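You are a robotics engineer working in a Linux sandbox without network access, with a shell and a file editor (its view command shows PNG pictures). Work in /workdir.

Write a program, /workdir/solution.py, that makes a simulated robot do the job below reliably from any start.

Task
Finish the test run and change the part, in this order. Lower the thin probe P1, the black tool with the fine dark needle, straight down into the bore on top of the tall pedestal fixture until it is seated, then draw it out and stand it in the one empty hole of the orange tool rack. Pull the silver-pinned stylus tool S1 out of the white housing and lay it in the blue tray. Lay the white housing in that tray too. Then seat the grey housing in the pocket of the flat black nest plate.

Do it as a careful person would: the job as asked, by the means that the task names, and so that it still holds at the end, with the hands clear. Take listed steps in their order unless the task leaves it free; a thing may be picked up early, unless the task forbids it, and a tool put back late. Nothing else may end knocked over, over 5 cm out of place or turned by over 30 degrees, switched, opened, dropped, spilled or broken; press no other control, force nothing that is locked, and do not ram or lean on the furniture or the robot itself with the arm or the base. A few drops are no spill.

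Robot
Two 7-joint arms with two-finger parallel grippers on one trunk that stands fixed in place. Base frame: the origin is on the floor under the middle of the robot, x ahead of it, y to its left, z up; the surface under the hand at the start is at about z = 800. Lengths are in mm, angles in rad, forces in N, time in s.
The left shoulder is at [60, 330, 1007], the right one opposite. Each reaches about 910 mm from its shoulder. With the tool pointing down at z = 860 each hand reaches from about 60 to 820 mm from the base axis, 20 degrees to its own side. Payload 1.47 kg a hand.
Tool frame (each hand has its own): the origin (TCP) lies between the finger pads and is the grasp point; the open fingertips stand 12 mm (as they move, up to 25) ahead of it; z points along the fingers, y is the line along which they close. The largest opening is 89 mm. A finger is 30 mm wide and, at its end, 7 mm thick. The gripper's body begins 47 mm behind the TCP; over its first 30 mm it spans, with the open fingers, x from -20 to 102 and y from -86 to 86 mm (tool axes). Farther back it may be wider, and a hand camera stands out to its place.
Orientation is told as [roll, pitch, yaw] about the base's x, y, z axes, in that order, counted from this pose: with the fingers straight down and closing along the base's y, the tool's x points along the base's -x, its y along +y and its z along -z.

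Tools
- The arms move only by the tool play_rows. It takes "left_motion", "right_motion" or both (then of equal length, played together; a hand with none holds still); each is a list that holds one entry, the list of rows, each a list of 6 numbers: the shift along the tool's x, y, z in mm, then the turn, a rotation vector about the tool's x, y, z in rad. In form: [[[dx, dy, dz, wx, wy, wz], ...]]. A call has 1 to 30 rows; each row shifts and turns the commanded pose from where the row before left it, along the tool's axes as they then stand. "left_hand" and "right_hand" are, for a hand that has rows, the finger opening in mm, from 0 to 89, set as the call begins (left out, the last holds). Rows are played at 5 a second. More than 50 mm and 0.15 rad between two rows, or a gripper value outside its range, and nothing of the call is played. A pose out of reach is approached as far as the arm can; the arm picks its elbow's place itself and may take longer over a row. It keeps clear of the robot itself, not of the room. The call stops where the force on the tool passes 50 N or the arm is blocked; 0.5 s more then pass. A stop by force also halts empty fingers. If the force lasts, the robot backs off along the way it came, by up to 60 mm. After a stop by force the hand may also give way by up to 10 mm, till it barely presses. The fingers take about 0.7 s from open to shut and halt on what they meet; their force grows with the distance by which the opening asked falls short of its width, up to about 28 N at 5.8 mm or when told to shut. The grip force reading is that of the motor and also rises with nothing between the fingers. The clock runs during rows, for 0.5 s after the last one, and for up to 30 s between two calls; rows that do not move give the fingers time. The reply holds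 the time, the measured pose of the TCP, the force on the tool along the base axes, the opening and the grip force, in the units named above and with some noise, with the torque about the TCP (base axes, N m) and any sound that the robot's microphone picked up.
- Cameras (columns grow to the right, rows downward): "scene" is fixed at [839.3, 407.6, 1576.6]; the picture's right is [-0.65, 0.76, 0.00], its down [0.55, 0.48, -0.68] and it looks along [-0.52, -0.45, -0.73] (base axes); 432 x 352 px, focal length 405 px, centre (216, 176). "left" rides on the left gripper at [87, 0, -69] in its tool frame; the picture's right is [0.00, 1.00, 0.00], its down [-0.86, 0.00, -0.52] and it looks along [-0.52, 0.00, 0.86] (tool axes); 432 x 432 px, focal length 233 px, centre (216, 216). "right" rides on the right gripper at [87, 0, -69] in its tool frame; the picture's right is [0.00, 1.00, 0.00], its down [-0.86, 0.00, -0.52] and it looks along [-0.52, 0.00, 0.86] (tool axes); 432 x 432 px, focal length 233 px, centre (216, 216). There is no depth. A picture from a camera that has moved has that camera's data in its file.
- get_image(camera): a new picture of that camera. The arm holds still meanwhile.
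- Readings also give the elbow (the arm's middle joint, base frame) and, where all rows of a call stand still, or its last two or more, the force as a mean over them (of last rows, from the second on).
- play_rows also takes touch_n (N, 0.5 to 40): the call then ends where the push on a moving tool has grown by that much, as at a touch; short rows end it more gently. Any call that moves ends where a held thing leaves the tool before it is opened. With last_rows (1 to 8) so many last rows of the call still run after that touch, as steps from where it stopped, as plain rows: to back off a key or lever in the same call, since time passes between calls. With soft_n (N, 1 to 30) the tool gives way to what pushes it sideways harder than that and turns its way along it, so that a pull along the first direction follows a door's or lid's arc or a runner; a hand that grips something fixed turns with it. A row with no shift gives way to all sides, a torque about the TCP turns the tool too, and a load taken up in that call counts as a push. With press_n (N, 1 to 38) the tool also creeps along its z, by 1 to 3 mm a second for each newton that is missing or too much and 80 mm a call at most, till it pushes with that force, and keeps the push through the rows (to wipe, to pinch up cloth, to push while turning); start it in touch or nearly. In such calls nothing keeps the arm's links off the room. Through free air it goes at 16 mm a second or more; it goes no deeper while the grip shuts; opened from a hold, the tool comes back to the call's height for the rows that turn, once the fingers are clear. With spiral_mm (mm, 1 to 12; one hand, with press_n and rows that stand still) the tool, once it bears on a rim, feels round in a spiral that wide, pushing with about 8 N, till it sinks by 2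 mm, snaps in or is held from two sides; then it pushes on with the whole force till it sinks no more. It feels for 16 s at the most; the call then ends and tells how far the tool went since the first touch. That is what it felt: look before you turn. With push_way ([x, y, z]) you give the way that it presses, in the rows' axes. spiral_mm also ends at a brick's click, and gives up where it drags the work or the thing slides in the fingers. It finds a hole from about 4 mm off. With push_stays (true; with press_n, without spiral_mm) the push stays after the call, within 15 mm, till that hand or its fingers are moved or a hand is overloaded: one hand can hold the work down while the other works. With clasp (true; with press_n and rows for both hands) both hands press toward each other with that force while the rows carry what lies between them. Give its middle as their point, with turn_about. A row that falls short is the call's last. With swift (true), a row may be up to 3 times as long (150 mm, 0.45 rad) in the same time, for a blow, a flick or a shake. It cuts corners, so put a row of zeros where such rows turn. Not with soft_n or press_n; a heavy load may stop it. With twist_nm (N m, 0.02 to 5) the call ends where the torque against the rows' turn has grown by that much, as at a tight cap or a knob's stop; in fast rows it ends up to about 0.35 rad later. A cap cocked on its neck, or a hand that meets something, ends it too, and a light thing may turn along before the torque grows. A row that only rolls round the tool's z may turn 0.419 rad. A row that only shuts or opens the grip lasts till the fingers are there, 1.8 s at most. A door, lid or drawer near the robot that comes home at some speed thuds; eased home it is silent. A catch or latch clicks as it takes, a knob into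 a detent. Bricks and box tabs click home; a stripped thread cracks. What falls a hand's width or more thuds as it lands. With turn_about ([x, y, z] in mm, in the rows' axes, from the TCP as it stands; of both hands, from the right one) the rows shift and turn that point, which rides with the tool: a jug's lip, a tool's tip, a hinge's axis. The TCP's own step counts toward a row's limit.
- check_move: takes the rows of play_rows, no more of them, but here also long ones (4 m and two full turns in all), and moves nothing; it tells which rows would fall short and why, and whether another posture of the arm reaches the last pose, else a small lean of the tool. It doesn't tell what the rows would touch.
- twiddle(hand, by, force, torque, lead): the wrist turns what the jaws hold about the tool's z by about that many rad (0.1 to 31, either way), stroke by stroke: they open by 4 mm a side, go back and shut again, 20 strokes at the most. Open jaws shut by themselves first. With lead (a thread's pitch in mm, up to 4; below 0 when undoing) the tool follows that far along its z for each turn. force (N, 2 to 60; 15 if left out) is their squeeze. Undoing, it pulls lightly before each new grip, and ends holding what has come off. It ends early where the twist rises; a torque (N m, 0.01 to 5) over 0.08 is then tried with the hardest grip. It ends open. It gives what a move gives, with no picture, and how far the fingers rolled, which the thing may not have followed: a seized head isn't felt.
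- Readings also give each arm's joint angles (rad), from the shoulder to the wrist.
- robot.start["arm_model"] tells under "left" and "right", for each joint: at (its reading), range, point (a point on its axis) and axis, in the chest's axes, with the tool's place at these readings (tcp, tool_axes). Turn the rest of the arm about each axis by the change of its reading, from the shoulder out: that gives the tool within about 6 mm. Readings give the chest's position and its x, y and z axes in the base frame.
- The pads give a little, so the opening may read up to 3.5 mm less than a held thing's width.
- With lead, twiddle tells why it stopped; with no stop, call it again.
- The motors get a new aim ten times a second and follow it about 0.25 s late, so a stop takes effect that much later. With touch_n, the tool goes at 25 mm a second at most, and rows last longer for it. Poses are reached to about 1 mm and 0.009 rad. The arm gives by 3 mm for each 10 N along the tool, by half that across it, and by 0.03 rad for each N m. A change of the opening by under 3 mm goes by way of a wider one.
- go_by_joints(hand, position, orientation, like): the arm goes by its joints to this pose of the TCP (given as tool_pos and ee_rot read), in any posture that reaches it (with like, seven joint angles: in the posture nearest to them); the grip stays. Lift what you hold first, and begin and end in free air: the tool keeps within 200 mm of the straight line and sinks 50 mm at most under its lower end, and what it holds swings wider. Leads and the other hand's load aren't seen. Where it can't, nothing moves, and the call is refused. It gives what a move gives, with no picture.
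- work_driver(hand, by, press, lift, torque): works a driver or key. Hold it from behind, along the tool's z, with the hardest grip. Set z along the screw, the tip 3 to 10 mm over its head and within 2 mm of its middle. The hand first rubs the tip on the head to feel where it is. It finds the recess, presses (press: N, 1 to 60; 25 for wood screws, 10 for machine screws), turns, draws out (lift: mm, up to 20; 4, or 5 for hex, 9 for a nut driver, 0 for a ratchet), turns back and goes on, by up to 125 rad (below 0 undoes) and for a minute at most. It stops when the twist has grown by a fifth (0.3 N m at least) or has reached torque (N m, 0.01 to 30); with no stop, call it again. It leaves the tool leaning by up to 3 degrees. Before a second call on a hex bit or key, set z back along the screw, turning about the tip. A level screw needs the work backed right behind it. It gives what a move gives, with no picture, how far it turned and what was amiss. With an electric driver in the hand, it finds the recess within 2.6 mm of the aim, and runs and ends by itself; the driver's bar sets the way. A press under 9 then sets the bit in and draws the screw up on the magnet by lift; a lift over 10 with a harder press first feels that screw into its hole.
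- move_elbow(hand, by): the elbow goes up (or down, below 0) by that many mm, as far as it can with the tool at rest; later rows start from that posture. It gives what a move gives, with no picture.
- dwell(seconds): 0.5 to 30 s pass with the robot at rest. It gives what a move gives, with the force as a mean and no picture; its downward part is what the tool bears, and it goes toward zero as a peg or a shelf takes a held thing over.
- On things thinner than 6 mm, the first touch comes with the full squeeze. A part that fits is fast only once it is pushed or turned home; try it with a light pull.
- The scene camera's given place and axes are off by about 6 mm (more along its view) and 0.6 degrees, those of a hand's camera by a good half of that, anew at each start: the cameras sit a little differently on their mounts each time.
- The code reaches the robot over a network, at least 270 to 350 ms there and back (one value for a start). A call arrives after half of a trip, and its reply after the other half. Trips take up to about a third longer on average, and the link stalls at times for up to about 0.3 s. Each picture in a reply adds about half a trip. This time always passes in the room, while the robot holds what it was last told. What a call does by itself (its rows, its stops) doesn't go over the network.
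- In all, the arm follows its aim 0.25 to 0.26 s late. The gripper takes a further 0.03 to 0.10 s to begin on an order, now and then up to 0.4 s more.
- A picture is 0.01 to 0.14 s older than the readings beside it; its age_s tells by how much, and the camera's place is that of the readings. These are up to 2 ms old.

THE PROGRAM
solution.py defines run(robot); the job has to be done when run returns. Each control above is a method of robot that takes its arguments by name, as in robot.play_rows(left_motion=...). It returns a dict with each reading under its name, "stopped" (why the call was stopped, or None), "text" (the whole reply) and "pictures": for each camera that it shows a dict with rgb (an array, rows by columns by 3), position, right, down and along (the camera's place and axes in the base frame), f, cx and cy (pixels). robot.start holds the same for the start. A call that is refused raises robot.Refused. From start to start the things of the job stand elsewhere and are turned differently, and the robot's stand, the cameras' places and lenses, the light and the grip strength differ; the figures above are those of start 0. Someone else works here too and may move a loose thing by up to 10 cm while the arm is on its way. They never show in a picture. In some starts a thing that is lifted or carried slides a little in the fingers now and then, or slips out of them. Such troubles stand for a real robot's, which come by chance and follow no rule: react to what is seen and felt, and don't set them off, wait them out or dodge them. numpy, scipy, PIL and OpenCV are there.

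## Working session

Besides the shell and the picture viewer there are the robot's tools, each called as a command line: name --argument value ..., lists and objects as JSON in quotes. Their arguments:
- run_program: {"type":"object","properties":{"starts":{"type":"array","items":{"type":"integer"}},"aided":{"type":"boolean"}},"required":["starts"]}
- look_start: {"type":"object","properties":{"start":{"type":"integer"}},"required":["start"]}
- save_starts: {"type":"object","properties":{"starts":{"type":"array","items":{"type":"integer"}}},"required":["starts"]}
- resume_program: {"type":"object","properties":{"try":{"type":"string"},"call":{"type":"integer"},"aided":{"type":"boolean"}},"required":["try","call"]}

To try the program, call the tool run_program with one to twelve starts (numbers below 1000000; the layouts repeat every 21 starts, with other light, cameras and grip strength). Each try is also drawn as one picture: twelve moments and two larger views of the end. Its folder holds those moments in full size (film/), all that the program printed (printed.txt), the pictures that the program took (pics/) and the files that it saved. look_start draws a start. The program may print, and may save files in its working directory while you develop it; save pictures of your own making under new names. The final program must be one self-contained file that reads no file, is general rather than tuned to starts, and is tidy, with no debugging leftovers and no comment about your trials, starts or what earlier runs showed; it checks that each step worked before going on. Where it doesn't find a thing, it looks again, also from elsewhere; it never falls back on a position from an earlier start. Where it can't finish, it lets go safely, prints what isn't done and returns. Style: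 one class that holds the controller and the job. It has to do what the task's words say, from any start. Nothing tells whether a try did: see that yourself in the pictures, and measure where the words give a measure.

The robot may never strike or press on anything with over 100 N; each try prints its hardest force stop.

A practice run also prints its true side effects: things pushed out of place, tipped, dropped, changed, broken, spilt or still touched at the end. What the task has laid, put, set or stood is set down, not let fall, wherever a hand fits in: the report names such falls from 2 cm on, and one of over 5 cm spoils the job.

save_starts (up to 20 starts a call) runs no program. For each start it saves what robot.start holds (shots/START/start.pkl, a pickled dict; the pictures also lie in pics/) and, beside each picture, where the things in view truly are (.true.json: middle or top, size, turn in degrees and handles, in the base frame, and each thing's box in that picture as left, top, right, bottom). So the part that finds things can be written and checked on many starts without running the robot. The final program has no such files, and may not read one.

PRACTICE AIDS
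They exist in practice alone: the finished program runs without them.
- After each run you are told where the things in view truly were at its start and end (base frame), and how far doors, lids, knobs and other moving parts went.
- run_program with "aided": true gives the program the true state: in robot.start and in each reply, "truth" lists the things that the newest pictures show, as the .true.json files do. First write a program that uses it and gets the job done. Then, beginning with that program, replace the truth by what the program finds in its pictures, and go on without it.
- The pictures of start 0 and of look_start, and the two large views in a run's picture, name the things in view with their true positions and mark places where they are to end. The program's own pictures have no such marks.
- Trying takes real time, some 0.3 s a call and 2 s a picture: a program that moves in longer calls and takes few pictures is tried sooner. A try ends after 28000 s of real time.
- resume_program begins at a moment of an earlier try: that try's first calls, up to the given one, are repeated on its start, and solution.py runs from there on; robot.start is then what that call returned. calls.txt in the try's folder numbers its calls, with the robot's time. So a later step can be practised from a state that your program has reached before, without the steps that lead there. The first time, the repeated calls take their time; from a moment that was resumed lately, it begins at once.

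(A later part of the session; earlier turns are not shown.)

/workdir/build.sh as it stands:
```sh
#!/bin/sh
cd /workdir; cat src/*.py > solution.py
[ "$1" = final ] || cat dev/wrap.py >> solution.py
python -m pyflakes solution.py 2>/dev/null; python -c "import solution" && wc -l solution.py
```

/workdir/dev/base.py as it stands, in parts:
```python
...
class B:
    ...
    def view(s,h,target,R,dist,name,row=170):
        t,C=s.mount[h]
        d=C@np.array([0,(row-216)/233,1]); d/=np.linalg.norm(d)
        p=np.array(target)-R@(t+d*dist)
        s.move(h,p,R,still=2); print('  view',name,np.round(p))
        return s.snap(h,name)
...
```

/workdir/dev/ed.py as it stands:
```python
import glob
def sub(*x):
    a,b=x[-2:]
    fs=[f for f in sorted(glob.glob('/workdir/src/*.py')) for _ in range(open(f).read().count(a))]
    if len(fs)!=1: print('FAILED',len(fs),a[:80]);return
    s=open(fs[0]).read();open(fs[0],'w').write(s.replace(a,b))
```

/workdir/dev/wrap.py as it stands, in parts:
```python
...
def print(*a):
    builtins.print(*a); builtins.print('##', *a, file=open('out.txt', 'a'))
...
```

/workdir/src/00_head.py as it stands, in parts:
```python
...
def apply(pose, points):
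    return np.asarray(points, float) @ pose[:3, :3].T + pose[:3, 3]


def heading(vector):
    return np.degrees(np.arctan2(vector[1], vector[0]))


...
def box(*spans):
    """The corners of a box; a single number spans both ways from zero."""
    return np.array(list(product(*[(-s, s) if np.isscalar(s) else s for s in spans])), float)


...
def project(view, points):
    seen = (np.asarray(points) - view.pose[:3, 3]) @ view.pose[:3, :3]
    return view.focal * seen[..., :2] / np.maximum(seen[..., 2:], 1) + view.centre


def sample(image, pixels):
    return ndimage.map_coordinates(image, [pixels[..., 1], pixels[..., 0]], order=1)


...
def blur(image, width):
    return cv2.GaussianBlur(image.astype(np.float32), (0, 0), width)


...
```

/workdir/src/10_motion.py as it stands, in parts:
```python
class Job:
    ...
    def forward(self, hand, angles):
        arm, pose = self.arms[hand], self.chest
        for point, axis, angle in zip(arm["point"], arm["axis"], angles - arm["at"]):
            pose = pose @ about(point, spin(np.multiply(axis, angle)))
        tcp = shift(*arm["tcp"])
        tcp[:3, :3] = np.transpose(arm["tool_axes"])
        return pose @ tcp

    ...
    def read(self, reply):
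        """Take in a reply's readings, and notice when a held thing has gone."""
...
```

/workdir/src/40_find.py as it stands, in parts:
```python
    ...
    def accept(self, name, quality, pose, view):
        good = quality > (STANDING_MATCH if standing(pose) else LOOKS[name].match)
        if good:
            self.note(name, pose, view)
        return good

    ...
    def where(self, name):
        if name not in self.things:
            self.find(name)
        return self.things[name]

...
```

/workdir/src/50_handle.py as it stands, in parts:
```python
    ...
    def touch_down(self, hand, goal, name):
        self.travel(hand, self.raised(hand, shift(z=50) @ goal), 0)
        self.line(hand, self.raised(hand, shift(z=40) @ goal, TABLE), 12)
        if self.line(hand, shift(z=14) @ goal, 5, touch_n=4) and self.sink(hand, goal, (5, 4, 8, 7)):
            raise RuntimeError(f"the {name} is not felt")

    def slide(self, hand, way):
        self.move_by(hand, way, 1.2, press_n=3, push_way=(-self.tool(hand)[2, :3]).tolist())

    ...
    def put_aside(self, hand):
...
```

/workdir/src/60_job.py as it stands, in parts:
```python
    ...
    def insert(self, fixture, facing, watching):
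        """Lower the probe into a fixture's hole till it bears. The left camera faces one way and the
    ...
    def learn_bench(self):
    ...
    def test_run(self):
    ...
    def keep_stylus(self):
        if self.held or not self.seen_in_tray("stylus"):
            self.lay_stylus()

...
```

```bash
cd /workdir && for s in 100 101 102 103 104 105 106 107 108 109 110 111; do grep -m1 -B2 "insert ->" runs/035_start$s/out.txt | head -2 | tr -s ' ' | tr '\n' ' '; grep -m1 "sight_needle(rack" runs/035_start$s/out.txt | sed -E 's/.*G (<[^>]*>).*/\1/'; done; awk '$2>316 && $2<341' runs/035_start107/calls.txt | tr '\n' ';'; cat dev/exp_head.py
```

```text
 282 line -> False err [ 0.6 -0.1 6.3] 0.2 F [-0.3, 0.0, 2.9]  282 sink -> False err [ 0.5 -0.2 -33.6] F [-0.3, 0.0, 2.9] low 848.39 <0.0 0.2 15.9|x90.0 z-1 t167.2>
 242 line -> False err [-0.6 -0.4 3. ] 0.1 F [-0.3, 0.7, 1.9]  242 sink -> False err [ -0.2 0.3 -31.9] F [-0.3, 0.7, 1.9] low 850.11 <1.0 -0.1 21.1|x90.0 z-1 t170.0>
 232 line -> False err [0. 0. 6.6] 0.0 F [-0.3, 0.6, 2.1]  232 sink -> False err [ 0. 0.1 -32.4] F [-0.3, 0.6, 2.1] low 849.63 <-0.7 -0.5 17.7|x90.0 z1 t167.3>
 233 line -> False err [-0. -0.2 2.5] 0.1 F [0.4, 0.7, 1.9]  233 sink -> False err [ -0.1 -0.5 -32.9] F [0.4, 0.7, 1.9] low 849.13 <0.2 0.1 16.6|x90.0 z0 t166.5>
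 286 line -> False err [0. 0. 3.7] 0.0 F [-0.7, 1.0, 3.0]  286 sink -> False err [ 0.1 -0. -31.3] F [-0.7, 1.0, 3.0] low 850.72 <-2.1 0.7 16.6|x89.9 z-2 t166.4>
 309 line -> False err [0.2 0. 7. ] 0.2 F [0.2, -0.3, 3.3]  309 sink -> False err [ 0.6 -0.1 -33.3] F [0.2, -0.3, 3.3] low 848.65 <0.6 -0.2 16.0|x89.9 z-5 t170.1>
 244 line -> False err [ 0.4 -0.3 7.1] 0.1 F [-0.2, -0.1, 2.0]  244 sink -> False err [ 0.5 -0.4 -32.1] F [-0.2, -0.1, 2.0] low 849.89 <0.3 0.4 17.1|x90.1 z2 t168.8>
 333 line -> False err [ 0.2 -0.1 4.3] 0.0 F [0.2, 0.1, 2.6]  333 sink -> False err [ 0.2 -0.1 -29.8] F [0.2, 0.1, 2.6] low 852.16 <2.1 -0.3 21.0|x89.9 z-1 t166.9>
 238 line -> False err [ 0.3 -0. 7.2] 0.0 F [-0.7, 0.4, 2.2]  238 sink -> False err [ 0.4 0. -33.2] F [-0.7, 0.4, 2.2] low 848.77 <0.6 1.2 16.1|x90.0 z-2 t169.3>
 291 line -> False err [0.6 0.7 3.5] 0.1 F [-0.6, 0.4, 1.9]  291 sink -> False err [ 1.1 0.2 -31.8] F [-0.6, 0.4, 1.9] low 850.17 <0.4 0.8 19.2|x89.8 z-8 t170.3>
 241 line -> False err [-0.4 -0.3 2.5] 0.1 F [0.5, 0.6, 2.3]  241 sink -> False err [ -0.3 0.1 -32.3] F [0.5, 0.6, 2.3] low 849.73 <1.2 -0.2 17.0|x90.0 z0 t169.3>
 234 line -> False err [0.1 0. 1.9] 0.2 F [0.3, 0.5, 2.7]  234 sink -> False err [ 0.1 0.5 -31.7] F [0.3, 0.5, 2.7] low 850.27 <0.1 0.1 15.8|x89.9 z-2 t168.8>
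173 317.1 s play_rows;174 318.2 s play_rows;175 319.3 s play_rows;176 321.2 s play_rows;177 323.1 s play_rows;178 325.6 s play_rows;179 328.1 s play_rows;180 330.5 s play_rows;181 332.8 s play_rows;182 334.7 s dwell;183 338.7 s play_rows;184 340.1 s play_rows;import pickle
np.set_printoptions(suppress=True, precision=1, linewidth=200)
def begin(robot,s):
    S=pickle.load(open(f'/workdir/shots/{s}/start.pkl','rb'))
    j=Job(SimpleNamespace(start=S));j.robot=robot;j.state.update(robot.start);f=open('out.txt','w');j.n=0
    def T(tag,h='right',name='thin probe tool',cams=None):
        t=[]
        for c in cams or [h]:
            r=robot.get_image(camera=c);t+=r['truth'];cv2.imwrite(f'x{j.n}.png',r['pictures'][c]['rgb'][...,::-1]);j.n+=1
        x=[x for x in t if x['name']==name][:1]
        print(tag,j.state['time'],j.tool(h)[:3,3],'w',j.state[h+'_width'],j.state[h+'_finger_force'],*[([b for a,b in x.items() if a not in('box','size','handles','name')],apply(inv(j.tool(h)),x['centre'])) for x in x],file=f);f.flush()
        return x
    return j,T,f
```

```bash
cd /workdir && cat > solution.py <<'E'
def run(robot):
    def T(tag):
        for c in ('left','right'):
            r=robot.get_image(camera=c)
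            print(tag,c,[{k:v for k,v in t.items() if k not in('box','handles')} for t in r['truth'] if t['name']=='thin probe tool'])
    T('at dwell')
    r=robot.play_rows(left_motion=[[[0.2,0,1,0,0,0]]*5],touch_n=5)
    print(robot.start['left_tool_pos'], r['left_tool_pos'], r['left_contact_force'], r['stopped'], 'click' in r['text'])
    T('pushed')
E
```

```text
(no output)
```

resume_program --try "035_start107" --call 182 --aided true

```text
start 107: the program ran to its end; ended at 339 s after 5 calls; force stops 0; side effects: probe is still touched; picture: runs/036_start107/film.png
truly, at the start (base frame, mm): thin probe tool middle [647.0, 67.0, 810.0], turned -164.0 degrees; pedestal fixture bore top [697.0, 141.0, 850.0], turned -90.0 degrees; left tool rack hole top [450.0, 304.0, 804.0], turned -90.0 degrees; stylus tool middle [739.0, -44.0, 843.0], turned -84.0 degrees; blue parts tray top [450.0, -130.0, 803.0], turned -90.0 degrees; reader housing middle [734.0, -28.0, 814.0], turned -90.0 degrees; reader housing middle [254.0, 164.0, 807.0], turned 134.0 degrees; nest plate pocket top [734.0, -28.0, 807.0], turned -90.0 degrees; thick probe tool middle [450.0, 249.0, 837.0], turned -90.0 degrees; stylus tool middle [450.0, 196.0, 838.0], turned -90.0 degrees; tool rack middle [450.0, 250.0, 820.0], turned -90.0 degrees; parts tray middle [450.0, -130.0, 807.0], turned -90.0 degrees; pedestal fixture middle [697.0, 141.0, 841.0], turned -90.0 degrees; key tool middle [750.0, 344.0, 850.0], turned -90.0 degrees
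truly, at the end (base frame, mm): thin probe tool middle [696.0, 141.0, 880.0], turned -165.0 degrees; pedestal fixture bore top [697.0, 142.0, 850.0], turned -90.0 degrees; left tool rack hole top [450.0, 304.0, 804.0], turned -90.0 degrees; stylus tool middle [739.0, -44.0, 843.0], turned -84.0 degrees; reader housing middle [734.0, -28.0, 814.0], turned -90.0 degrees; reader housing middle [254.0, 164.0, 807.0], turned 134.0 degrees; nest plate pocket top [734.0, -28.0, 807.0], turned -90.0 degrees; pedestal fixture middle [697.0, 142.0, 841.0], turned -90.0 degrees; nest plate middle [734.0, -28.0, 805.0], turned -90.0 degrees; key tool middle [750.0, 344.0, 850.0], turned -90.0 degrees; slotted core middle [750.0, 343.0, 829.0], turned to 0.0 degrees (shut 0.0, open 90.0); rotary fixture middle [750.0, 334.0, 820.0], turned -90.0 degrees; stylus tool middle [450.0, 196.0, 838.0], turned -90.0 degrees; thick probe tool middle [450.0, 249.0, 837.0], turned -90.0 degrees; tool rack middle [450.0, 250.0, 820.0], turned -90.0 degrees; parts tray middle [450.0, -130.0, 807.0], turned -90.0 degrees
truly, parts that move: slotted core turns from 0 (shut) to 90 (open) degrees: 0 at the start, 0 to 0 on the way, 0 at the end
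at dwell left [{'name': 'thin probe tool', 'centre': [697.0, 141.0, 881.0], 'size': [41.0, 20.0, 64.0], 'yaw': -165.0, 'tilt': 1, 'foot_top_z': [849.0, 913.0]}]
at dwell right [{'name': 'thin probe tool', 'centre': [697.0, 141.0, 881.0], 'size': [41.0, 20.0, 64.0], 'yaw': -165.0, 'tilt': 1, 'foot_top_z': [849.0, 913.0]}]
[693.9, 140.2, 922.7] [693.0, 140.1, 922.0] [0.8, 0.4, 2.7] stopped in row 5 (left hand): the force on the tool changed by as much as was asked; the commanded pose now lies on the row's line, as far along as the tool got False
pushed left [{'name': 'thin probe tool', 'centre': [696.0, 141.0, 880.0], 'size': [41.0, 20.0, 64.0], 'yaw': -165.0, 'tilt': 1, 'foot_top_z': [848.0, 913.0]}]
pushed right [{'name': 'thin probe tool', 'centre': [696.0, 141.0, 880.0], 'size': [41.0, 20.0, 64.0], 'yaw': -165.0, 'tilt': 1, 'foot_top_z': [848.0, 913.0]}]
```

```bash
cd /workdir && python - <<'E'
import sys; sys.path.insert(0,'dev')
from ed import sub
sub('''        depth = self.insert("rack", 135, 45)
''','''        along = heading(self.where("rack")[:3, 0]) % 180
        depth = self.insert("rack", facing=along + 45, watching=along - 45)
''')
sub('''self.insert("pedestal", 15, 95)''','''self.insert("pedestal", facing=15, watching=95)''')
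E
./build.sh final; awk 'length>120{print FILENAME":"FNR": "length}' solution.py; python - <<'E'
import ast,re
s=open('/workdir/solution.py').read(); t=ast.parse(s)
names=[]
for n in ast.walk(t):
    if isinstance(n,ast.FunctionDef): names.append(n.name)
for n in t.body:
    if isinstance(n,ast.Assign):
        for x in ast.walk(n.targets[0]):
            if isinstance(x,ast.Name): names.append(x.id)
print('unused', [n for n in set(names) if len(re.findall(r'\b'+n+r'\b',s))<2])
print('attrs', [a for a in set(re.findall(r'self\.(\w+)',s)) if len(re.findall(r'\b'+a+r'\b',s))<2])
cls=[n for n in t.body if isinstance(n,ast.ClassDef)][0]
print('no doc',[f.name for f in cls.body if isinstance(f,ast.FunctionDef) and not ast.get_docstring(f)])
E
grep -n "#" solution.py; grep -nE "open\(|import " solution.py
```

```text
1227 solution.py
solution.py:692: 121
unused ['__init__']
attrs []
no doc ['__init__', 'tool', 'hand_and_load', 'forward', 'rows', 'line', 'move_by', 'fingers', 'rise', 'park', 'accept', 'hole', 'where', 'any_grips', 'touch_down', 'slide', 'release', 'put_aside', 'draw_out', 'learn_bench', 'test_run', 'rack_probe', 'lies_within', 'seen_in_tray', 'lay_stylus', 'lay_white_housing', 'keep_stylus', 'seat_grey_housing', 'run']
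215:# How far over the mouth of each hole a tool's cones are when it stands in that hole.
231:# How a thing shows in a picture: the parts that stand out and the tone in which they do, the step
232:# of that tone at their outline, its least value inside, and the quality that counts as a match.
248:# A way to take a thing: the hand, the grasp, the opening before and the opening asked for
249:# when gripping, and the width of the thing between the fingers.
280:    # ---- The arms' geometry
367:    # ---- Moving
472:    # ---- Seeing
618:    # ---- Finding things
772:    # ---- Taking and putting
982:    # ---- The probe
1062:    # ---- The steps of the job
8:from collections import namedtuple
9:from contextlib import suppress
10:from itertools import product
11:from types import SimpleNamespace
13:import cv2
14:import numpy as np
15:from numpy.linalg import inv, norm
16:from scipy import ndimage
17:from scipy.optimize import least_squares, minimize
18:from scipy.spatial.transform import Rotation
```

```bash
cd /workdir && python - <<'E'
import sys; sys.path.insert(0,'dev')
from ed import sub
sub('''            return sample(blur(view.tones["dark"], 1.2), project(view, apply(pose, box((x - 9, x + 9), 0, (65,))))).sum()
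''','''            head = apply(pose, box((x - 9, x + 9), 0, (65,)))
            return sample(blur(view.tones["dark"], 1.2), project(view, head)).sum()
''')
sub('''        self.things = {}
        self.held = {}
        self.lost = {}
        self.parked = set()
        self.failed_poses = []
        self.misses = 0
''','''        self.things = {}  # the poses of the things at rest
        self.held = {}  # each hand's load
        self.lost = {}  # the last poses of things that must be found again
        self.failed_poses = []  # hand poses tried since the last good grip
        self.misses = 0  # grips that failed in a row
        self.parked = set()
''')
def doc(sig, text): sub(sig+'\n', sig+'\n        """'+text+'"""\n')
doc('    def forward(self, hand, angles):', "The hand's pose at these joint angles.")
doc('    def accept(self, name, quality, pose, view):', "Whether a match is good enough; it is then remembered.")
doc('    def touch_down(self, hand, goal, name):', "Lower the shut fingertips till they feel a thing.")
doc('    def slide(self, hand, way):', "Move the hand sideways while it presses down lightly.")
doc('    def put_aside(self, hand):', "Lay the held thing on a clear spot of the table.")
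doc('    def learn_bench(self):', "Calibrate the hands' cameras at the pedestal, and find the things of the job.")
doc('    def test_run(self):', "Seat the probe in the bore and draw it out. A grip that has slid is renewed while it stands there.")
doc('    def keep_stylus(self):', "Lay the stylus again if the white housing has pushed it out of the tray.")
E
./build.sh final; awk 'length>120{print FILENAME":"FNR": "length}' solution.py; md5sum solution.py; cp solution.py dev/final_candidate.py
```

```text
1236 solution.py
12c95443cd982413c4af95e0dcf4df0b  solution.py
```

run_program --starts '[112,113,114,115,116,117,118,119,120,7001,53210,880042]'

```text
start 112: the program ran to its end; ended at 1668 s after 781 calls; force stops 0; side effects: none; picture: runs/037_start112/film.png
truly, at the start (base frame, mm): thin probe tool middle [597.0, -33.0, 810.0], turned -164.0 degrees; pedestal fixture bore top [647.0, 41.0, 850.0], turned -90.0 degrees; left tool rack hole top [400.0, 204.0, 804.0], turned -90.0 degrees; stylus tool middle [689.0, -144.0, 843.0], turned -84.0 degrees; blue parts tray top [400.0, -230.0, 803.0], turned -90.0 degrees; reader housing middle [684.0, -127.0, 814.0], turned -90.0 degrees; reader housing middle [219.0, 82.0, 807.0], turned 8.0 degrees; nest plate pocket top [684.0, -127.0, 807.0], turned -90.0 degrees; thick probe tool middle [400.0, 149.0, 837.0], turned -90.0 degrees; stylus tool middle [400.0, 96.0, 838.0], turned -90.0 degrees; tool rack middle [400.0, 150.0, 820.0], turned -90.0 degrees; parts tray middle [400.0, -230.0, 807.0], turned -90.0 degrees; key tool middle [700.0, 244.0, 850.0], turned -90.0 degrees; pedestal fixture middle [647.0, 41.0, 841.0], turned -90.0 degrees; rotary fixture middle [700.0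, 234.0, 820.0], turned -90.0 degrees; nest plate middle [684.0, -127.0, 805.0], turned -90.0 degrees
truly, at the end (base frame, mm): thin probe tool middle [400.0, 205.0, 837.0], turned -45.0 degrees; pedestal fixture bore top [647.0, 41.0, 850.0], turned -90.0 degrees; left tool rack hole top [400.0, 205.0, 804.0], turned -90.0 degrees; blue parts tray top [400.0, -230.0, 803.0], turned -90.0 degrees; reader housing middle [683.0, -127.0, 814.0], turned -90.0 degrees; reader housing middle [219.0, 82.0, 807.0], turned 8.0 degrees; nest plate pocket top [683.0, -126.0, 807.0], turned -90.0 degrees; memory card middle [268.0, -640.0, 820.0], turned -90.0 degrees; parts tray middle [400.0, -230.0, 807.0], turned -90.0 degrees; memory card middle [240.0, -640.0, 820.0], turned -90.0 degrees; memory card middle [212.0, -640.0, 820.0], turned -90.0 degrees; card stand middle [240.0, -640.0, 807.0], turned -90.0 degrees; thick probe tool middle [400.0, 150.0, 837.0], turned -90.0 degrees; tool rack middle [400.0, 151.0, 820.0], turned -90.0 degrees; stylus tool middle [400.0, 97.0, 838.0], turned -90.0 degrees; first block dowel pin middle [290.0, -750.0, 825.0], slid to 0.0 (shut 0.0, open 12.0)
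truly, parts that move: slotted core turns from 0 (shut) to 90 (open) degrees: 0 at the start, 0 to 0 on the way, 0 at the end; scale power key slides from 0 (shut) to 1 (open) mm: -0 at the start, -0 to -0 on the way, -0 at the end; first block dowel pin slides from 0 (shut) to 12 (open) mm: 0 at the start, 0 to 0 on the way, 0 at the end
While laying stylus S1 in the tray: the stylus is not in the right hand
While laying stylus S1 in the tray: the stylus is not in the right hand
While laying stylus S1 in the tray: the stylus is not in the right hand
While laying stylus S1 in the tray: the stylus is not in the right hand
While laying stylus S1 in the tray: the stylus is not seen from over it
While laying stylus S1 in the tray: the right hand met something on its way to the stylus
While laying stylus S1 in the tray: the stylus is not found
While laying stylus S1 in the tray: the stylus is not found
While laying stylus S1 in the tray: the stylus is not found
While laying stylus S1 in the tray: the stylus is not found
While laying stylus S1 in the tray: the stylus is not found
While laying stylus S1 in the tray: the stylus is not found
While laying stylus S1 in the tray: the stylus is not found
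While laying stylus S1 in the tray: the stylus is not found
Not done: laying stylus S1 in the tray; laying the white housing in the tray; making sure that S1 still lies in the tray; seating the grey housing in the nest plate

start 113: the program ran to its end; ended at 1954 s after 959 calls; force stops 0; side effects: tool rack was pushed out of place; picture: runs/037_start113/film.png
truly, at the start (base frame, mm): thin probe tool middle [597.0, 67.0, 810.0], turned -164.0 degrees; pedestal fixture bore top [647.0, 141.0, 850.0], turned -90.0 degrees; left tool rack hole top [400.0, 304.0, 804.0], turned -90.0 degrees; stylus tool middle [689.0, -44.0, 843.0], turned -84.0 degrees; blue parts tray top [400.0, -130.0, 803.0], turned -90.0 degrees; reader housing middle [684.0, -28.0, 814.0], turned -90.0 degrees; reader housing middle [421.0, 61.0, 807.0], turned -154.0 degrees; nest plate pocket top [684.0, -28.0, 807.0], turned -90.0 degrees; stylus tool middle [400.0, 196.0, 838.0], turned -90.0 degrees; thick probe tool middle [400.0, 249.0, 837.0], turned -90.0 degrees; tool rack middle [400.0, 250.0, 820.0], turned -90.0 degrees; parts tray middle [400.0, -130.0, 807.0], turned -90.0 degrees; pedestal fixture middle [647.0, 141.0, 841.0], turned -90.0 degrees; key tool middle [700.0, 344.0, 850.0], turned -90.0 degrees; rotary fixture middle [700.0, 334.0, 820.0], turned -90.0 degrees; nest plate middle [684.0, -28.0, 805.0], turned -90.0 degrees
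truly, at the end (base frame, mm): thin probe tool middle [573.0, 79.0, 837.0], turned 21.0 degrees; pedestal fixture bore top [647.0, 141.0, 850.0], turned -90.0 degrees; left tool rack hole top [573.0, 79.0, 804.0], turned 156.0 degrees; stylus tool middle [402.0, -175.0, 814.0], turned 178.0 degrees; blue parts tray top [400.0, -130.0, 803.0], turned -90.0 degrees; reader housing middle [399.0, -93.0, 811.0], turned -90.0 degrees; reader housing middle [680.0, -29.0, 814.0], turned 89.0 degrees; nest plate pocket top [680.0, -28.0, 807.0], turned -90.0 degrees; memory card middle [268.0, -540.0, 820.0], turned -90.0 degrees; memory card middle [240.0, -540.0, 820.0], turned -90.0 degrees; memory card middle [212.0, -540.0, 820.0], turned -90.0 degrees; card stand middle [240.0, -540.0, 807.0], turned -90.0 degrees; first block dowel pin middle [290.0, -650.0, 825.0], slid to 0.0 (shut 0.0, open 12.0); dowel block middle [290.0, -650.0, 812.0], turned -86.0 degrees; dowel block middle [380.0, -720.0, 812.0], turned -78.0 degrees; stylus tool middle [474.0, 123.0, 838.0], turned 155.0 degrees
truly, parts that move: slotted core turns from 0 (shut) to 90 (open) degrees: 0 at the start, 0 to 0 on the way, 0 at the end; scale power key slides from 0 (shut) to 1 (open) mm: -0 at the start, -0 to -0 on the way, -0 at the end; first block dowel pin slides from 0 (shut) to 12 (open) mm: 0 at the start, 0 to 0 on the way, 0 at the end
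While standing P1 in the rack: the probe slipped out of the fingers
While standing P1 in the rack: the probe slipped out of the fingers
While standing P1 in the rack: the probe slipped out of the fingers
While standing P1 in the rack: no grip fits the probe
While standing P1 in the rack: no grip fits the probe
While standing P1 in the rack: no grip fits the probe
While standing P1 in the rack: no grip fits the probe
While standing P1 in the rack: the probe's needle is not seen
The job is done.

start 114: the program ran to its end; ended at 562 s after 304 calls; force stops 0; side effects: none; picture: runs/037_start114/film.png
truly, at the start (base frame, mm): thin probe tool middle [597.0, 17.0, 810.0], turned -164.0 degrees; pedestal fixture bore top [647.0, 91.0, 850.0], turned -90.0 degrees; left tool rack hole top [400.0, 254.0, 804.0], turned -90.0 degrees; stylus tool middle [689.0, -94.0, 843.0], turned -84.0 degrees; blue parts tray top [400.0, -180.0, 803.0], turned -90.0 degrees; reader housing middle [684.0, -78.0, 814.0], turned -90.0 degrees; reader housing middle [416.0, -22.0, 807.0], turned 87.0 degrees; nest plate pocket top [684.0, -78.0, 807.0], turned -90.0 degrees; stylus tool middle [400.0, 146.0, 838.0], turned -90.0 degrees; thick probe tool middle [400.0, 199.0, 837.0], turned -90.0 degrees; tool rack middle [400.0, 200.0, 820.0], turned -90.0 degrees; parts tray middle [400.0, -180.0, 807.0], turned -90.0 degrees; pedestal fixture middle [647.0, 91.0, 841.0], turned -90.0 degrees; key tool middle [700.0, 294.0, 850.0], turned -90.0 degrees
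truly, at the end (base frame, mm): thin probe tool middle [400.0, 252.0, 837.0], turned 135.0 degrees; pedestal fixture bore top [649.0, 91.0, 850.0], turned -90.0 degrees; left tool rack hole top [400.0, 253.0, 804.0], turned -90.0 degrees; stylus tool middle [402.0, -220.0, 814.0], turned 177.0 degrees; blue parts tray top [399.0, -179.0, 803.0], turned -90.0 degrees; reader housing middle [399.0, -141.0, 811.0], turned -90.0 degrees; reader housing middle [683.0, -78.0, 814.0], turned 89.0 degrees; nest plate pocket top [684.0, -78.0, 807.0], turned -90.0 degrees; memory card middle [268.0, -590.0, 820.0], turned -90.0 degrees; memory card middle [240.0, -590.0, 820.0], turned -90.0 degrees; thick probe tool middle [400.0, 198.0, 837.0], turned -90.0 degrees; memory card middle [212.0, -590.0, 820.0], turned -90.0 degrees; card stand middle [240.0, -590.0, 807.0], turned -90.0 degrees; tool rack middle [400.0, 199.0, 820.0], turned -90.0 degrees; stylus tool middle [400.0, 145.0, 838.0], turned -90.0 degrees; first block dowel pin middle [290.0, -700.0, 825.0], slid to 0.0 (shut 0.0, open 12.0)
truly, parts that move: slotted core turns from 0 (shut) to 90 (open) degrees: 0 at the start, 0 to 0 on the way, 0 at the end; first block dowel pin slides from 0 (shut) to 12 (open) mm: 0 at the start, 0 to 0 on the way, 0 at the end
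While seating probe P1 in the pedestal's bore: the probe slipped out of the fingers
The job is done.

start 115: the program ran to its end; ended at 754 s after 417 calls; force stops 0; side effects: none; picture: runs/037_start115/film.png
truly, at the start (base frame, mm): thin probe tool middle [597.0, 17.0, 810.0], turned -164.0 degrees; pedestal fixture bore top [647.0, 91.0, 850.0], turned -90.0 degrees; left tool rack hole top [400.0, 254.0, 804.0], turned -90.0 degrees; stylus tool middle [689.0, -94.0, 843.0], turned -84.0 degrees; blue parts tray top [400.0, -180.0, 803.0], turned -90.0 degrees; reader housing middle [684.0, -78.0, 814.0], turned -90.0 degrees; reader housing middle [408.0, 48.0, 807.0], turned -83.0 degrees; nest plate pocket top [684.0, -78.0, 807.0], turned -90.0 degrees; stylus tool middle [400.0, 146.0, 838.0], turned -90.0 degrees; thick probe tool middle [400.0, 199.0, 837.0], turned -90.0 degrees; parts tray middle [400.0, -180.0, 807.0], turned -90.0 degrees; tool rack middle [400.0, 200.0, 820.0], turned -90.0 degrees; pedestal fixture middle [647.0, 91.0, 841.0], turned -90.0 degrees; nest plate middle [684.0, -78.0, 805.0], turned -90.0 degrees; key tool middle [700.0, 294.0, 850.0], turned -90.0 degrees
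truly, at the end (base frame, mm): thin probe tool middle [400.0, 255.0, 837.0], turned -46.0 degrees; pedestal fixture bore top [646.0, 91.0, 850.0], turned -90.0 degrees; left tool rack hole top [400.0, 254.0, 804.0], turned -90.0 degrees; stylus tool middle [401.0, -223.0, 814.0], turned 179.0 degrees; blue parts tray top [400.0, -180.0, 803.0], turned -90.0 degrees; reader housing middle [400.0, -143.0, 811.0], turned -90.0 degrees; reader housing middle [684.0, -77.0, 814.0], turned -89.0 degrees; nest plate pocket top [684.0, -78.0, 807.0], turned -90.0 degrees; memory card middle [268.0, -590.0, 820.0], turned -90.0 degrees; memory card middle [240.0, -590.0, 820.0], turned -90.0 degrees; thick probe tool middle [400.0, 199.0, 837.0], turned -90.0 degrees; memory card middle [212.0, -590.0, 820.0], turned -90.0 degrees; card stand middle [240.0, -590.0, 807.0], turned -90.0 degrees; tool rack middle [400.0, 200.0, 820.0], turned -90.0 degrees; stylus tool middle [400.0, 146.0, 838.0], turned -90.0 degrees; first block dowel pin middle [290.0, -700.0, 825.0], slid to 0.0 (shut 0.0, open 12.0)
truly, parts that move: slotted core turns from 0 (shut) to 90 (open) degrees: 0 at the start, 0 to 0 on the way, 0 at the end; first block dowel pin slides from 0 (shut) to 12 (open) mm: 0 at the start, 0 to 0 on the way, 0 at the end
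While seating probe P1 in the pedestal's bore: the probe slipped out of the fingers
While seating probe P1 in the pedestal's bore: the probe is not in the right hand
While laying the white housing in the tray: the white housing slipped out of the fingers
The job is done.

start 116: the program ran to its end; ended at 861 s after 465 calls; force stops 0; side effects: none; picture: runs/037_start116/film.png
truly, at the start (base frame, mm): thin probe tool middle [597.0, -33.0, 810.0], turned -164.0 degrees; pedestal fixture bore top [647.0, 41.0, 850.0], turned -90.0 degrees; left tool rack hole top [400.0, 204.0, 804.0], turned -90.0 degrees; stylus tool middle [689.0, -144.0, 843.0], turned -84.0 degrees; blue parts tray top [400.0, -230.0, 803.0], turned -90.0 degrees; reader housing middle [684.0, -128.0, 814.0], turned -90.0 degrees; reader housing middle [286.0, 35.0, 807.0], turned -115.0 degrees; nest plate pocket top [684.0, -128.0, 807.0], turned -90.0 degrees; stylus tool middle [400.0, 96.0, 838.0], turned -90.0 degrees; thick probe tool middle [400.0, 149.0, 837.0], turned -90.0 degrees; tool rack middle [400.0, 150.0, 820.0], turned -90.0 degrees; parts tray middle [400.0, -230.0, 807.0], turned -90.0 degrees; pedestal fixture middle [647.0, 41.0, 841.0], turned -90.0 degrees; key tool middle [700.0, 244.0, 850.0], turned -90.0 degrees; rotary fixture middle [700.0, 234.0, 820.0], turned -90.0 degrees
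truly, at the end (base frame, mm): thin probe tool middle [400.0, 203.0, 837.0], turned -46.0 degrees; pedestal fixture bore top [647.0, 41.0, 850.0], turned -90.0 degrees; left tool rack hole top [400.0, 204.0, 804.0], turned -90.0 degrees; stylus tool middle [401.0, -274.0, 814.0], turned 180.0 degrees; blue parts tray top [400.0, -230.0, 803.0], turned -90.0 degrees; reader housing middle [399.0, -192.0, 811.0], turned -90.0 degrees; reader housing middle [684.0, -127.0, 814.0], turned -90.0 degrees; nest plate pocket top [684.0, -128.0, 807.0], turned -90.0 degrees; memory card middle [268.0, -640.0, 820.0], turned -90.0 degrees; parts tray middle [400.0, -230.0, 807.0], turned -90.0 degrees; memory card middle [240.0, -640.0, 820.0], turned -90.0 degrees; memory card middle [212.0, -640.0, 820.0], turned -90.0 degrees; card stand middle [240.0, -640.0, 807.0], turned -90.0 degrees; thick probe tool middle [400.0, 149.0, 837.0], turned -90.0 degrees; hex peg middle [410.0, 715.0, 834.0], turned -90.0 degrees; tool rack middle [400.0, 150.0, 820.0], turned -90.0 degrees
truly, parts that move: slotted core turns from 0 (shut) to 90 (open) degrees: 0 at the start, 0 to 0 on the way, 0 at the end; scale power key slides from 0 (shut) to 1 (open) mm: -0 at the start, -0 to -0 on the way, -0 at the end
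While seating probe P1 in the pedestal's bore: the probe is not in the left hand
While seating probe P1 in the pedestal's bore: the probe slipped out of the fingers
While seating probe P1 in the pedestal's bore: the probe slipped out of the fingers
While standing P1 in the rack: the probe slipped out of the fingers
The job is done.

start 117: the program ran to its end; ended at 535 s after 298 calls; force stops 0; side effects: none; picture: runs/037_start117/film.png
truly, at the start (base frame, mm): thin probe tool middle [597.0, -33.0, 810.0], turned -164.0 degrees; pedestal fixture bore top [647.0, 41.0, 850.0], turned -90.0 degrees; left tool rack hole top [400.0, 204.0, 804.0], turned -90.0 degrees; stylus tool middle [689.0, -144.0, 843.0], turned -84.0 degrees; blue parts tray top [400.0, -230.0, 803.0], turned -90.0 degrees; reader housing middle [684.0, -127.0, 814.0], turned -90.0 degrees; reader housing middle [274.0, 26.0, 807.0], turned 15.0 degrees; nest plate pocket top [684.0, -127.0, 807.0], turned -90.0 degrees; stylus tool middle [400.0, 96.0, 838.0], turned -90.0 degrees; thick probe tool middle [400.0, 149.0, 837.0], turned -90.0 degrees; tool rack middle [400.0, 150.0, 820.0], turned -90.0 degrees; parts tray middle [400.0, -230.0, 807.0], turned -90.0 degrees; pedestal fixture middle [647.0, 41.0, 841.0], turned -90.0 degrees; key tool middle [700.0, 244.0, 850.0], turned -90.0 degrees; rotary fixture middle [700.0, 234.0, 820.0], turned -90.0 degrees
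truly, at the end (base frame, mm): thin probe tool middle [399.0, 204.0, 837.0], turned -45.0 degrees; pedestal fixture bore top [646.0, 42.0, 850.0], turned -90.0 degrees; left tool rack hole top [400.0, 204.0, 804.0], turned -90.0 degrees; stylus tool middle [400.0, -273.0, 814.0], turned 180.0 degrees; blue parts tray top [400.0, -230.0, 803.0], turned -90.0 degrees; reader housing middle [401.0, -192.0, 811.0], turned -90.0 degrees; reader housing middle [684.0, -127.0, 814.0], turned 90.0 degrees; nest plate pocket top [684.0, -127.0, 807.0], turned -90.0 degrees; memory card middle [268.0, -640.0, 820.0], turned -90.0 degrees; parts tray middle [400.0, -230.0, 807.0], turned -90.0 degrees; memory card middle [240.0, -640.0, 820.0], turned -90.0 degrees; memory card middle [212.0, -640.0, 820.0], turned -90.0 degrees; card stand middle [240.0, -640.0, 807.0], turned -90.0 degrees; thick probe tool middle [400.0, 149.0, 837.0], turned -90.0 degrees; hex peg middle [410.0, 715.0, 834.0], turned -90.0 degrees; check weight middle [260.0, 710.0, 835.0], turned -90.0 degrees
truly, parts that move: slotted core turns from 0 (shut) to 90 (open) degrees: 0 at the start, 0 to 0 on the way, 0 at the end
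While seating the grey housing in the nest plate: the grey housing is not in the right hand
The job is done.

start 118: the program ran to its end; ended at 495 s after 275 calls; force stops 0; side effects: none; picture: runs/037_start118/film.png
truly, at the start (base frame, mm): thin probe tool middle [597.0, 67.0, 810.0], turned -164.0 degrees; pedestal fixture bore top [647.0, 141.0, 850.0], turned -90.0 degrees; left tool rack hole top [400.0, 304.0, 804.0], turned -90.0 degrees; stylus tool middle [689.0, -44.0, 843.0], turned -84.0 degrees; blue parts tray top [400.0, -130.0, 803.0], turned -90.0 degrees; reader housing middle [684.0, -28.0, 814.0], turned -90.0 degrees; reader housing middle [374.0, 101.0, 807.0], turned -33.0 degrees; nest plate pocket top [684.0, -28.0, 807.0], turned -90.0 degrees; stylus tool middle [400.0, 196.0, 838.0], turned -90.0 degrees; thick probe tool middle [400.0, 249.0, 837.0], turned -90.0 degrees; tool rack middle [400.0, 250.0, 820.0], turned -90.0 degrees; parts tray middle [400.0, -130.0, 807.0], turned -90.0 degrees; pedestal fixture middle [647.0, 141.0, 841.0], turned -90.0 degrees
truly, at the end (base frame, mm): thin probe tool middle [400.0, 304.0, 837.0], turned -45.0 degrees; pedestal fixture bore top [646.0, 142.0, 850.0], turned -90.0 degrees; left tool rack hole top [400.0, 304.0, 804.0], turned -90.0 degrees; stylus tool middle [400.0, -174.0, 814.0], turned 178.0 degrees; blue parts tray top [401.0, -130.0, 803.0], turned -90.0 degrees; reader housing middle [402.0, -92.0, 811.0], turned -90.0 degrees; reader housing middle [684.0, -26.0, 814.0], turned -91.0 degrees; nest plate pocket top [684.0, -27.0, 807.0], turned -90.0 degrees; memory card middle [268.0, -540.0, 820.0], turned -90.0 degrees; thick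 probe tool middle [400.0, 249.0, 837.0], turned -90.0 degrees; memory card middle [240.0, -540.0, 820.0], turned -90.0 degrees; memory card middle [212.0, -540.0, 820.0], turned -90.0 degrees; card stand middle [240.0, -540.0, 807.0], turned -90.0 degrees; tool rack middle [400.0, 250.0, 820.0], turned -90.0 degrees; stylus tool middle [400.0, 196.0, 838.0], turned -90.0 degrees; first block dowel pin middle [290.0, -650.0, 825.0], slid to 0.0 (shut 0.0, open 12.0)
truly, parts that move: slotted core turns from 0 (shut) to 90 (open) degrees: 0 at the start, 0 to 0 on the way, 0 at the end; first block dowel pin slides from 0 (shut) to 12 (open) mm: 0 at the start, 0 to 0 on the way, 0 at the end
The job is done.

start 119: the program ran to its end; ended at 1306 s after 656 calls; force stops 0; side effects: none; picture: runs/037_start119/film.png
truly, at the start (base frame, mm): thin probe tool middle [597.0, -33.0, 810.0], turned -164.0 degrees; pedestal fixture bore top [647.0, 41.0, 850.0], turned -90.0 degrees; left tool rack hole top [400.0, 204.0, 804.0], turned -90.0 degrees; stylus tool middle [689.0, -144.0, 843.0], turned -84.0 degrees; blue parts tray top [400.0, -230.0, 803.0], turned -90.0 degrees; reader housing middle [684.0, -128.0, 814.0], turned -90.0 degrees; reader housing middle [233.0, 85.0, 807.0], turned -70.0 degrees; nest plate pocket top [684.0, -128.0, 807.0], turned -90.0 degrees; parts tray middle [400.0, -230.0, 807.0], turned -90.0 degrees; stylus tool middle [400.0, 96.0, 838.0], turned -90.0 degrees; thick probe tool middle [400.0, 149.0, 837.0], turned -90.0 degrees; tool rack middle [400.0, 150.0, 820.0], turned -90.0 degrees; nest plate middle [684.0, -128.0, 805.0], turned -90.0 degrees; pedestal fixture middle [647.0,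 41.0, 841.0], turned -90.0 degrees; key tool middle [700.0, 244.0, 850.0], turned -90.0 degrees
truly, at the end (base frame, mm): thin probe tool middle [400.0, 204.0, 837.0], turned 135.0 degrees; pedestal fixture bore top [647.0, 41.0, 850.0], turned -90.0 degrees; left tool rack hole top [400.0, 204.0, 804.0], turned -90.0 degrees; stylus tool middle [400.0, -187.0, 814.0], turned 0.0 degrees; blue parts tray top [400.0, -230.0, 803.0], turned -90.0 degrees; reader housing middle [400.0, -268.0, 811.0], turned -91.0 degrees; reader housing middle [684.0, -129.0, 814.0], turned -90.0 degrees; nest plate pocket top [684.0, -128.0, 807.0], turned -90.0 degrees; memory card middle [268.0, -640.0, 820.0], turned -90.0 degrees; parts tray middle [400.0, -230.0, 807.0], turned -90.0 degrees; memory card middle [240.0, -640.0, 820.0], turned -90.0 degrees; memory card middle [212.0, -640.0, 820.0], turned -90.0 degrees; card stand middle [240.0, -640.0, 807.0], turned -90.0 degrees; thick probe tool middle [400.0, 149.0, 837.0], turned -90.0 degrees; tool rack middle [400.0, 150.0, 820.0], turned -90.0 degrees; stylus tool middle [400.0, 96.0, 838.0], turned -90.0 degrees
truly, parts that move: slotted core turns from 0 (shut) to 90 (open) degrees: 0 at the start, 0 to 0 on the way, 0 at the end; scale power key slides from 0 (shut) to 1 (open) mm: -0 at the start, -0 to -0 on the way, -0 at the end
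While seating probe P1 in the pedestal's bore: the probe is not in the right hand
While seating probe P1 in the pedestal's bore: the probe is not in the left hand
While standing P1 in the rack: the probe slipped out of the fingers
While standing P1 in the rack: the probe slipped out of the fingers
The job is done.

start 120: the program ran to its end; ended at 504 s after 275 calls; force stops 0; side effects: none; picture: runs/037_start120/film.png
truly, at the start (base frame, mm): thin probe tool middle [597.0, 67.0, 810.0], turned -164.0 degrees; pedestal fixture bore top [647.0, 141.0, 850.0], turned -90.0 degrees; left tool rack hole top [400.0, 304.0, 804.0], turned -90.0 degrees; stylus tool middle [689.0, -44.0, 843.0], turned -84.0 degrees; blue parts tray top [400.0, -130.0, 803.0], turned -90.0 degrees; reader housing middle [684.0, -28.0, 814.0], turned -90.0 degrees; reader housing middle [272.0, 131.0, 807.0], turned -143.0 degrees; nest plate pocket top [684.0, -28.0, 807.0], turned -90.0 degrees; parts tray middle [400.0, -130.0, 807.0], turned -90.0 degrees; stylus tool middle [400.0, 196.0, 838.0], turned -90.0 degrees; thick probe tool middle [400.0, 249.0, 837.0], turned -90.0 degrees; tool rack middle [400.0, 250.0, 820.0], turned -90.0 degrees; nest plate middle [684.0, -28.0, 805.0], turned -90.0 degrees; pedestal fixture middle [647.0, 141.0, 841.0], turned -90.0 degrees
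truly, at the end (base frame, mm): thin probe tool middle [399.0, 304.0, 837.0], turned -45.0 degrees; pedestal fixture bore top [646.0, 141.0, 850.0], turned -90.0 degrees; left tool rack hole top [400.0, 304.0, 804.0], turned -90.0 degrees; stylus tool middle [402.0, -174.0, 814.0], turned 180.0 degrees; blue parts tray top [400.0, -130.0, 803.0], turned -90.0 degrees; reader housing middle [400.0, -92.0, 811.0], turned -90.0 degrees; reader housing middle [684.0, -27.0, 814.0], turned -90.0 degrees; nest plate pocket top [684.0, -28.0, 807.0], turned -90.0 degrees; memory card middle [268.0, -540.0, 820.0], turned -90.0 degrees; thick probe tool middle [400.0, 249.0, 837.0], turned -90.0 degrees; memory card middle [240.0, -540.0, 820.0], turned -90.0 degrees; memory card middle [212.0, -540.0, 820.0], turned -90.0 degrees; card stand middle [240.0, -540.0, 807.0], turned -90.0 degrees; tool rack middle [400.0, 250.0, 820.0], turned -90.0 degrees; stylus tool middle [400.0, 196.0, 838.0], turned -90.0 degrees; first block dowel pin middle [290.0, -650.0, 825.0], slid to 0.0 (shut 0.0, open 12.0)
truly, parts that move: slotted core turns from 0 (shut) to 90 (open) degrees: 0 at the start, 0 to 0 on the way, 0 at the end; first block dowel pin slides from 0 (shut) to 12 (open) mm: 0 at the start, 0 to 0 on the way, 0 at the end
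The job is done.

start 7001: the program ran to its end; ended at 545 s after 304 calls; force stops 0; side effects: none; picture: runs/037_start7001/film.png
truly, at the start (base frame, mm): thin probe tool middle [597.0, 67.0, 810.0], turned -164.0 degrees; pedestal fixture bore top [647.0, 141.0, 850.0], turned -90.0 degrees; left tool rack hole top [400.0, 304.0, 804.0], turned -90.0 degrees; stylus tool middle [689.0, -44.0, 843.0], turned -84.0 degrees; blue parts tray top [400.0, -130.0, 803.0], turned -90.0 degrees; reader housing middle [684.0, -28.0, 814.0], turned -90.0 degrees; reader housing middle [421.0, 61.0, 807.0], turned -154.0 degrees; nest plate pocket top [684.0, -28.0, 807.0], turned -90.0 degrees; stylus tool middle [400.0, 196.0, 838.0], turned -90.0 degrees; thick probe tool middle [400.0, 249.0, 837.0], turned -90.0 degrees; parts tray middle [400.0, -130.0, 807.0], turned -90.0 degrees; tool rack middle [400.0, 250.0, 820.0], turned -90.0 degrees
truly, at the end (base frame, mm): thin probe tool middle [400.0, 304.0, 837.0], turned -45.0 degrees; pedestal fixture bore top [646.0, 142.0, 850.0], turned -90.0 degrees; left tool rack hole top [400.0, 304.0, 804.0], turned -90.0 degrees; stylus tool middle [401.0, -171.0, 814.0], turned 179.0 degrees; blue parts tray top [400.0, -130.0, 803.0], turned -90.0 degrees; reader housing middle [399.0, -93.0, 811.0], turned -90.0 degrees; reader housing middle [685.0, -27.0, 814.0], turned -90.0 degrees; nest plate pocket top [684.0, -27.0, 807.0], turned -90.0 degrees; memory card middle [268.0, -540.0, 820.0], turned -90.0 degrees; thick probe tool middle [400.0, 249.0, 837.0], turned -90.0 degrees; memory card middle [240.0, -540.0, 820.0], turned -90.0 degrees; memory card middle [212.0, -540.0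, 820.0], turned -90.0 degrees; card stand middle [240.0, -540.0, 807.0], turned -90.0 degrees; tool rack middle [400.0, 250.0, 820.0], turned -90.0 degrees; stylus tool middle [400.0, 196.0, 838.0], turned -90.0 degrees; first block dowel pin middle [290.0, -650.0, 825.0], slid to 0.0 (shut 0.0, open 12.0)
truly, parts that move: slotted core turns from 0 (shut) to 90 (open) degrees: 0 at the start, 0 to 0 on the way, 0 at the end; first block dowel pin slides from 0 (shut) to 12 (open) mm: 0 at the start, 0 to 0 on the way, 0 at the end
While laying stylus S1 in the tray: the stylus slipped out of the fingers
The job is done.

start 53210: the program ran to its end; ended at 518 s after 282 calls; force stops 0; side effects: none; picture: runs/037_start53210/film.png
truly, at the start (base frame, mm): thin probe tool middle [597.0, 17.0, 810.0], turned -164.0 degrees; pedestal fixture bore top [647.0, 91.0, 850.0], turned -90.0 degrees; left tool rack hole top [400.0, 254.0, 804.0], turned -90.0 degrees; stylus tool middle [689.0, -94.0, 843.0], turned -84.0 degrees; blue parts tray top [400.0, -180.0, 803.0], turned -90.0 degrees; reader housing middle [684.0, -77.0, 814.0], turned -90.0 degrees; reader housing middle [207.0, 109.0, 807.0], turned -129.0 degrees; nest plate pocket top [684.0, -77.0, 807.0], turned -90.0 degrees; stylus tool middle [400.0, 146.0, 838.0], turned -90.0 degrees; thick probe tool middle [400.0, 199.0, 837.0], turned -90.0 degrees; tool rack middle [400.0, 200.0, 820.0], turned -90.0 degrees; parts tray middle [400.0, -180.0, 807.0], turned -90.0 degrees; pedestal fixture middle [647.0, 91.0, 841.0], turned -90.0 degrees; key tool middle [700.0, 294.0, 850.0], turned -90.0 degrees
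truly, at the end (base frame, mm): thin probe tool middle [401.0, 253.0, 837.0], turned -45.0 degrees; pedestal fixture bore top [646.0, 92.0, 850.0], turned -90.0 degrees; left tool rack hole top [400.0, 254.0, 804.0], turned -90.0 degrees; stylus tool middle [401.0, -224.0, 814.0], turned 179.0 degrees; blue parts tray top [401.0, -181.0, 803.0], turned -90.0 degrees; reader housing middle [401.0, -145.0, 811.0], turned -90.0 degrees; reader housing middle [684.0, -77.0, 814.0], turned -90.0 degrees; nest plate pocket top [684.0, -77.0, 807.0], turned -90.0 degrees; memory card middle [268.0, -590.0, 820.0], turned -90.0 degrees; memory card middle [240.0, -590.0, 820.0], turned -90.0 degrees; thick probe tool middle [400.0, 199.0, 837.0], turned -90.0 degrees; memory card middle [212.0, -590.0, 820.0], turned -90.0 degrees; card stand middle [240.0, -590.0, 807.0], turned -90.0 degrees; tool rack middle [400.0, 200.0, 820.0], turned -90.0 degrees; stylus tool middle [400.0, 146.0, 838.0], turned -90.0 degrees; first block dowel pin middle [290.0, -700.0, 825.0], slid to 0.0 (shut 0.0, open 12.0)
truly, parts that move: slotted core turns from 0 (shut) to 90 (open) degrees: 0 at the start, 0 to 0 on the way, 0 at the end; first block dowel pin slides from 0 (shut) to 12 (open) mm: 0 at the start, 0 to 0 on the way, 0 at the end
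The job is done.

start 880042: the program ran to its end; ended at 514 s after 273 calls; force stops 0; side effects: none; picture: runs/037_start880042/film.png
truly, at the start (base frame, mm): thin probe tool middle [597.0, -33.0, 810.0], turned -164.0 degrees; pedestal fixture bore top [647.0, 41.0, 850.0], turned -90.0 degrees; left tool rack hole top [400.0, 204.0, 804.0], turned -90.0 degrees; stylus tool middle [689.0, -144.0, 843.0], turned -84.0 degrees; blue parts tray top [400.0, -230.0, 803.0], turned -90.0 degrees; reader housing middle [684.0, -128.0, 814.0], turned -90.0 degrees; reader housing middle [296.0, 140.0, 807.0], turned 23.0 degrees; nest plate pocket top [684.0, -128.0, 807.0], turned -90.0 degrees; stylus tool middle [400.0, 96.0, 838.0], turned -90.0 degrees; thick probe tool middle [400.0, 149.0, 837.0], turned -90.0 degrees; tool rack middle [400.0, 150.0, 820.0], turned -90.0 degrees; parts tray middle [400.0, -230.0, 807.0], turned -90.0 degrees; pedestal fixture middle [647.0, 41.0, 841.0], turned -90.0 degrees; key tool middle [700.0, 244.0, 850.0], turned -90.0 degrees
truly, at the end (base frame, mm): thin probe tool middle [399.0, 204.0, 837.0], turned -45.0 degrees; pedestal fixture bore top [646.0, 41.0, 850.0], turned -90.0 degrees; left tool rack hole top [400.0, 204.0, 804.0], turned -90.0 degrees; stylus tool middle [400.0, -186.0, 814.0], turned 0.0 degrees; blue parts tray top [400.0, -230.0, 803.0], turned -90.0 degrees; reader housing middle [400.0, -267.0, 811.0], turned -90.0 degrees; reader housing middle [684.0, -127.0, 814.0], turned 90.0 degrees; nest plate pocket top [684.0, -128.0, 807.0], turned -90.0 degrees; memory card middle [268.0, -640.0, 820.0], turned -90.0 degrees; parts tray middle [400.0, -230.0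, 807.0], turned -90.0 degrees; memory card middle [240.0, -640.0, 820.0], turned -90.0 degrees; memory card middle [212.0, -640.0, 820.0], turned -90.0 degrees; card stand middle [240.0, -640.0, 807.0], turned -90.0 degrees; thick probe tool middle [400.0, 149.0, 837.0], turned -90.0 degrees; tool rack middle [400.0, 150.0, 820.0], turned -90.0 degrees; stylus tool middle [400.0, 96.0, 838.0], turned -90.0 degrees
truly, parts that move: slotted core turns from 0 (shut) to 90 (open) degrees: 0 at the start, 0 to 0 on the way, 0 at the end
The job is done.
```

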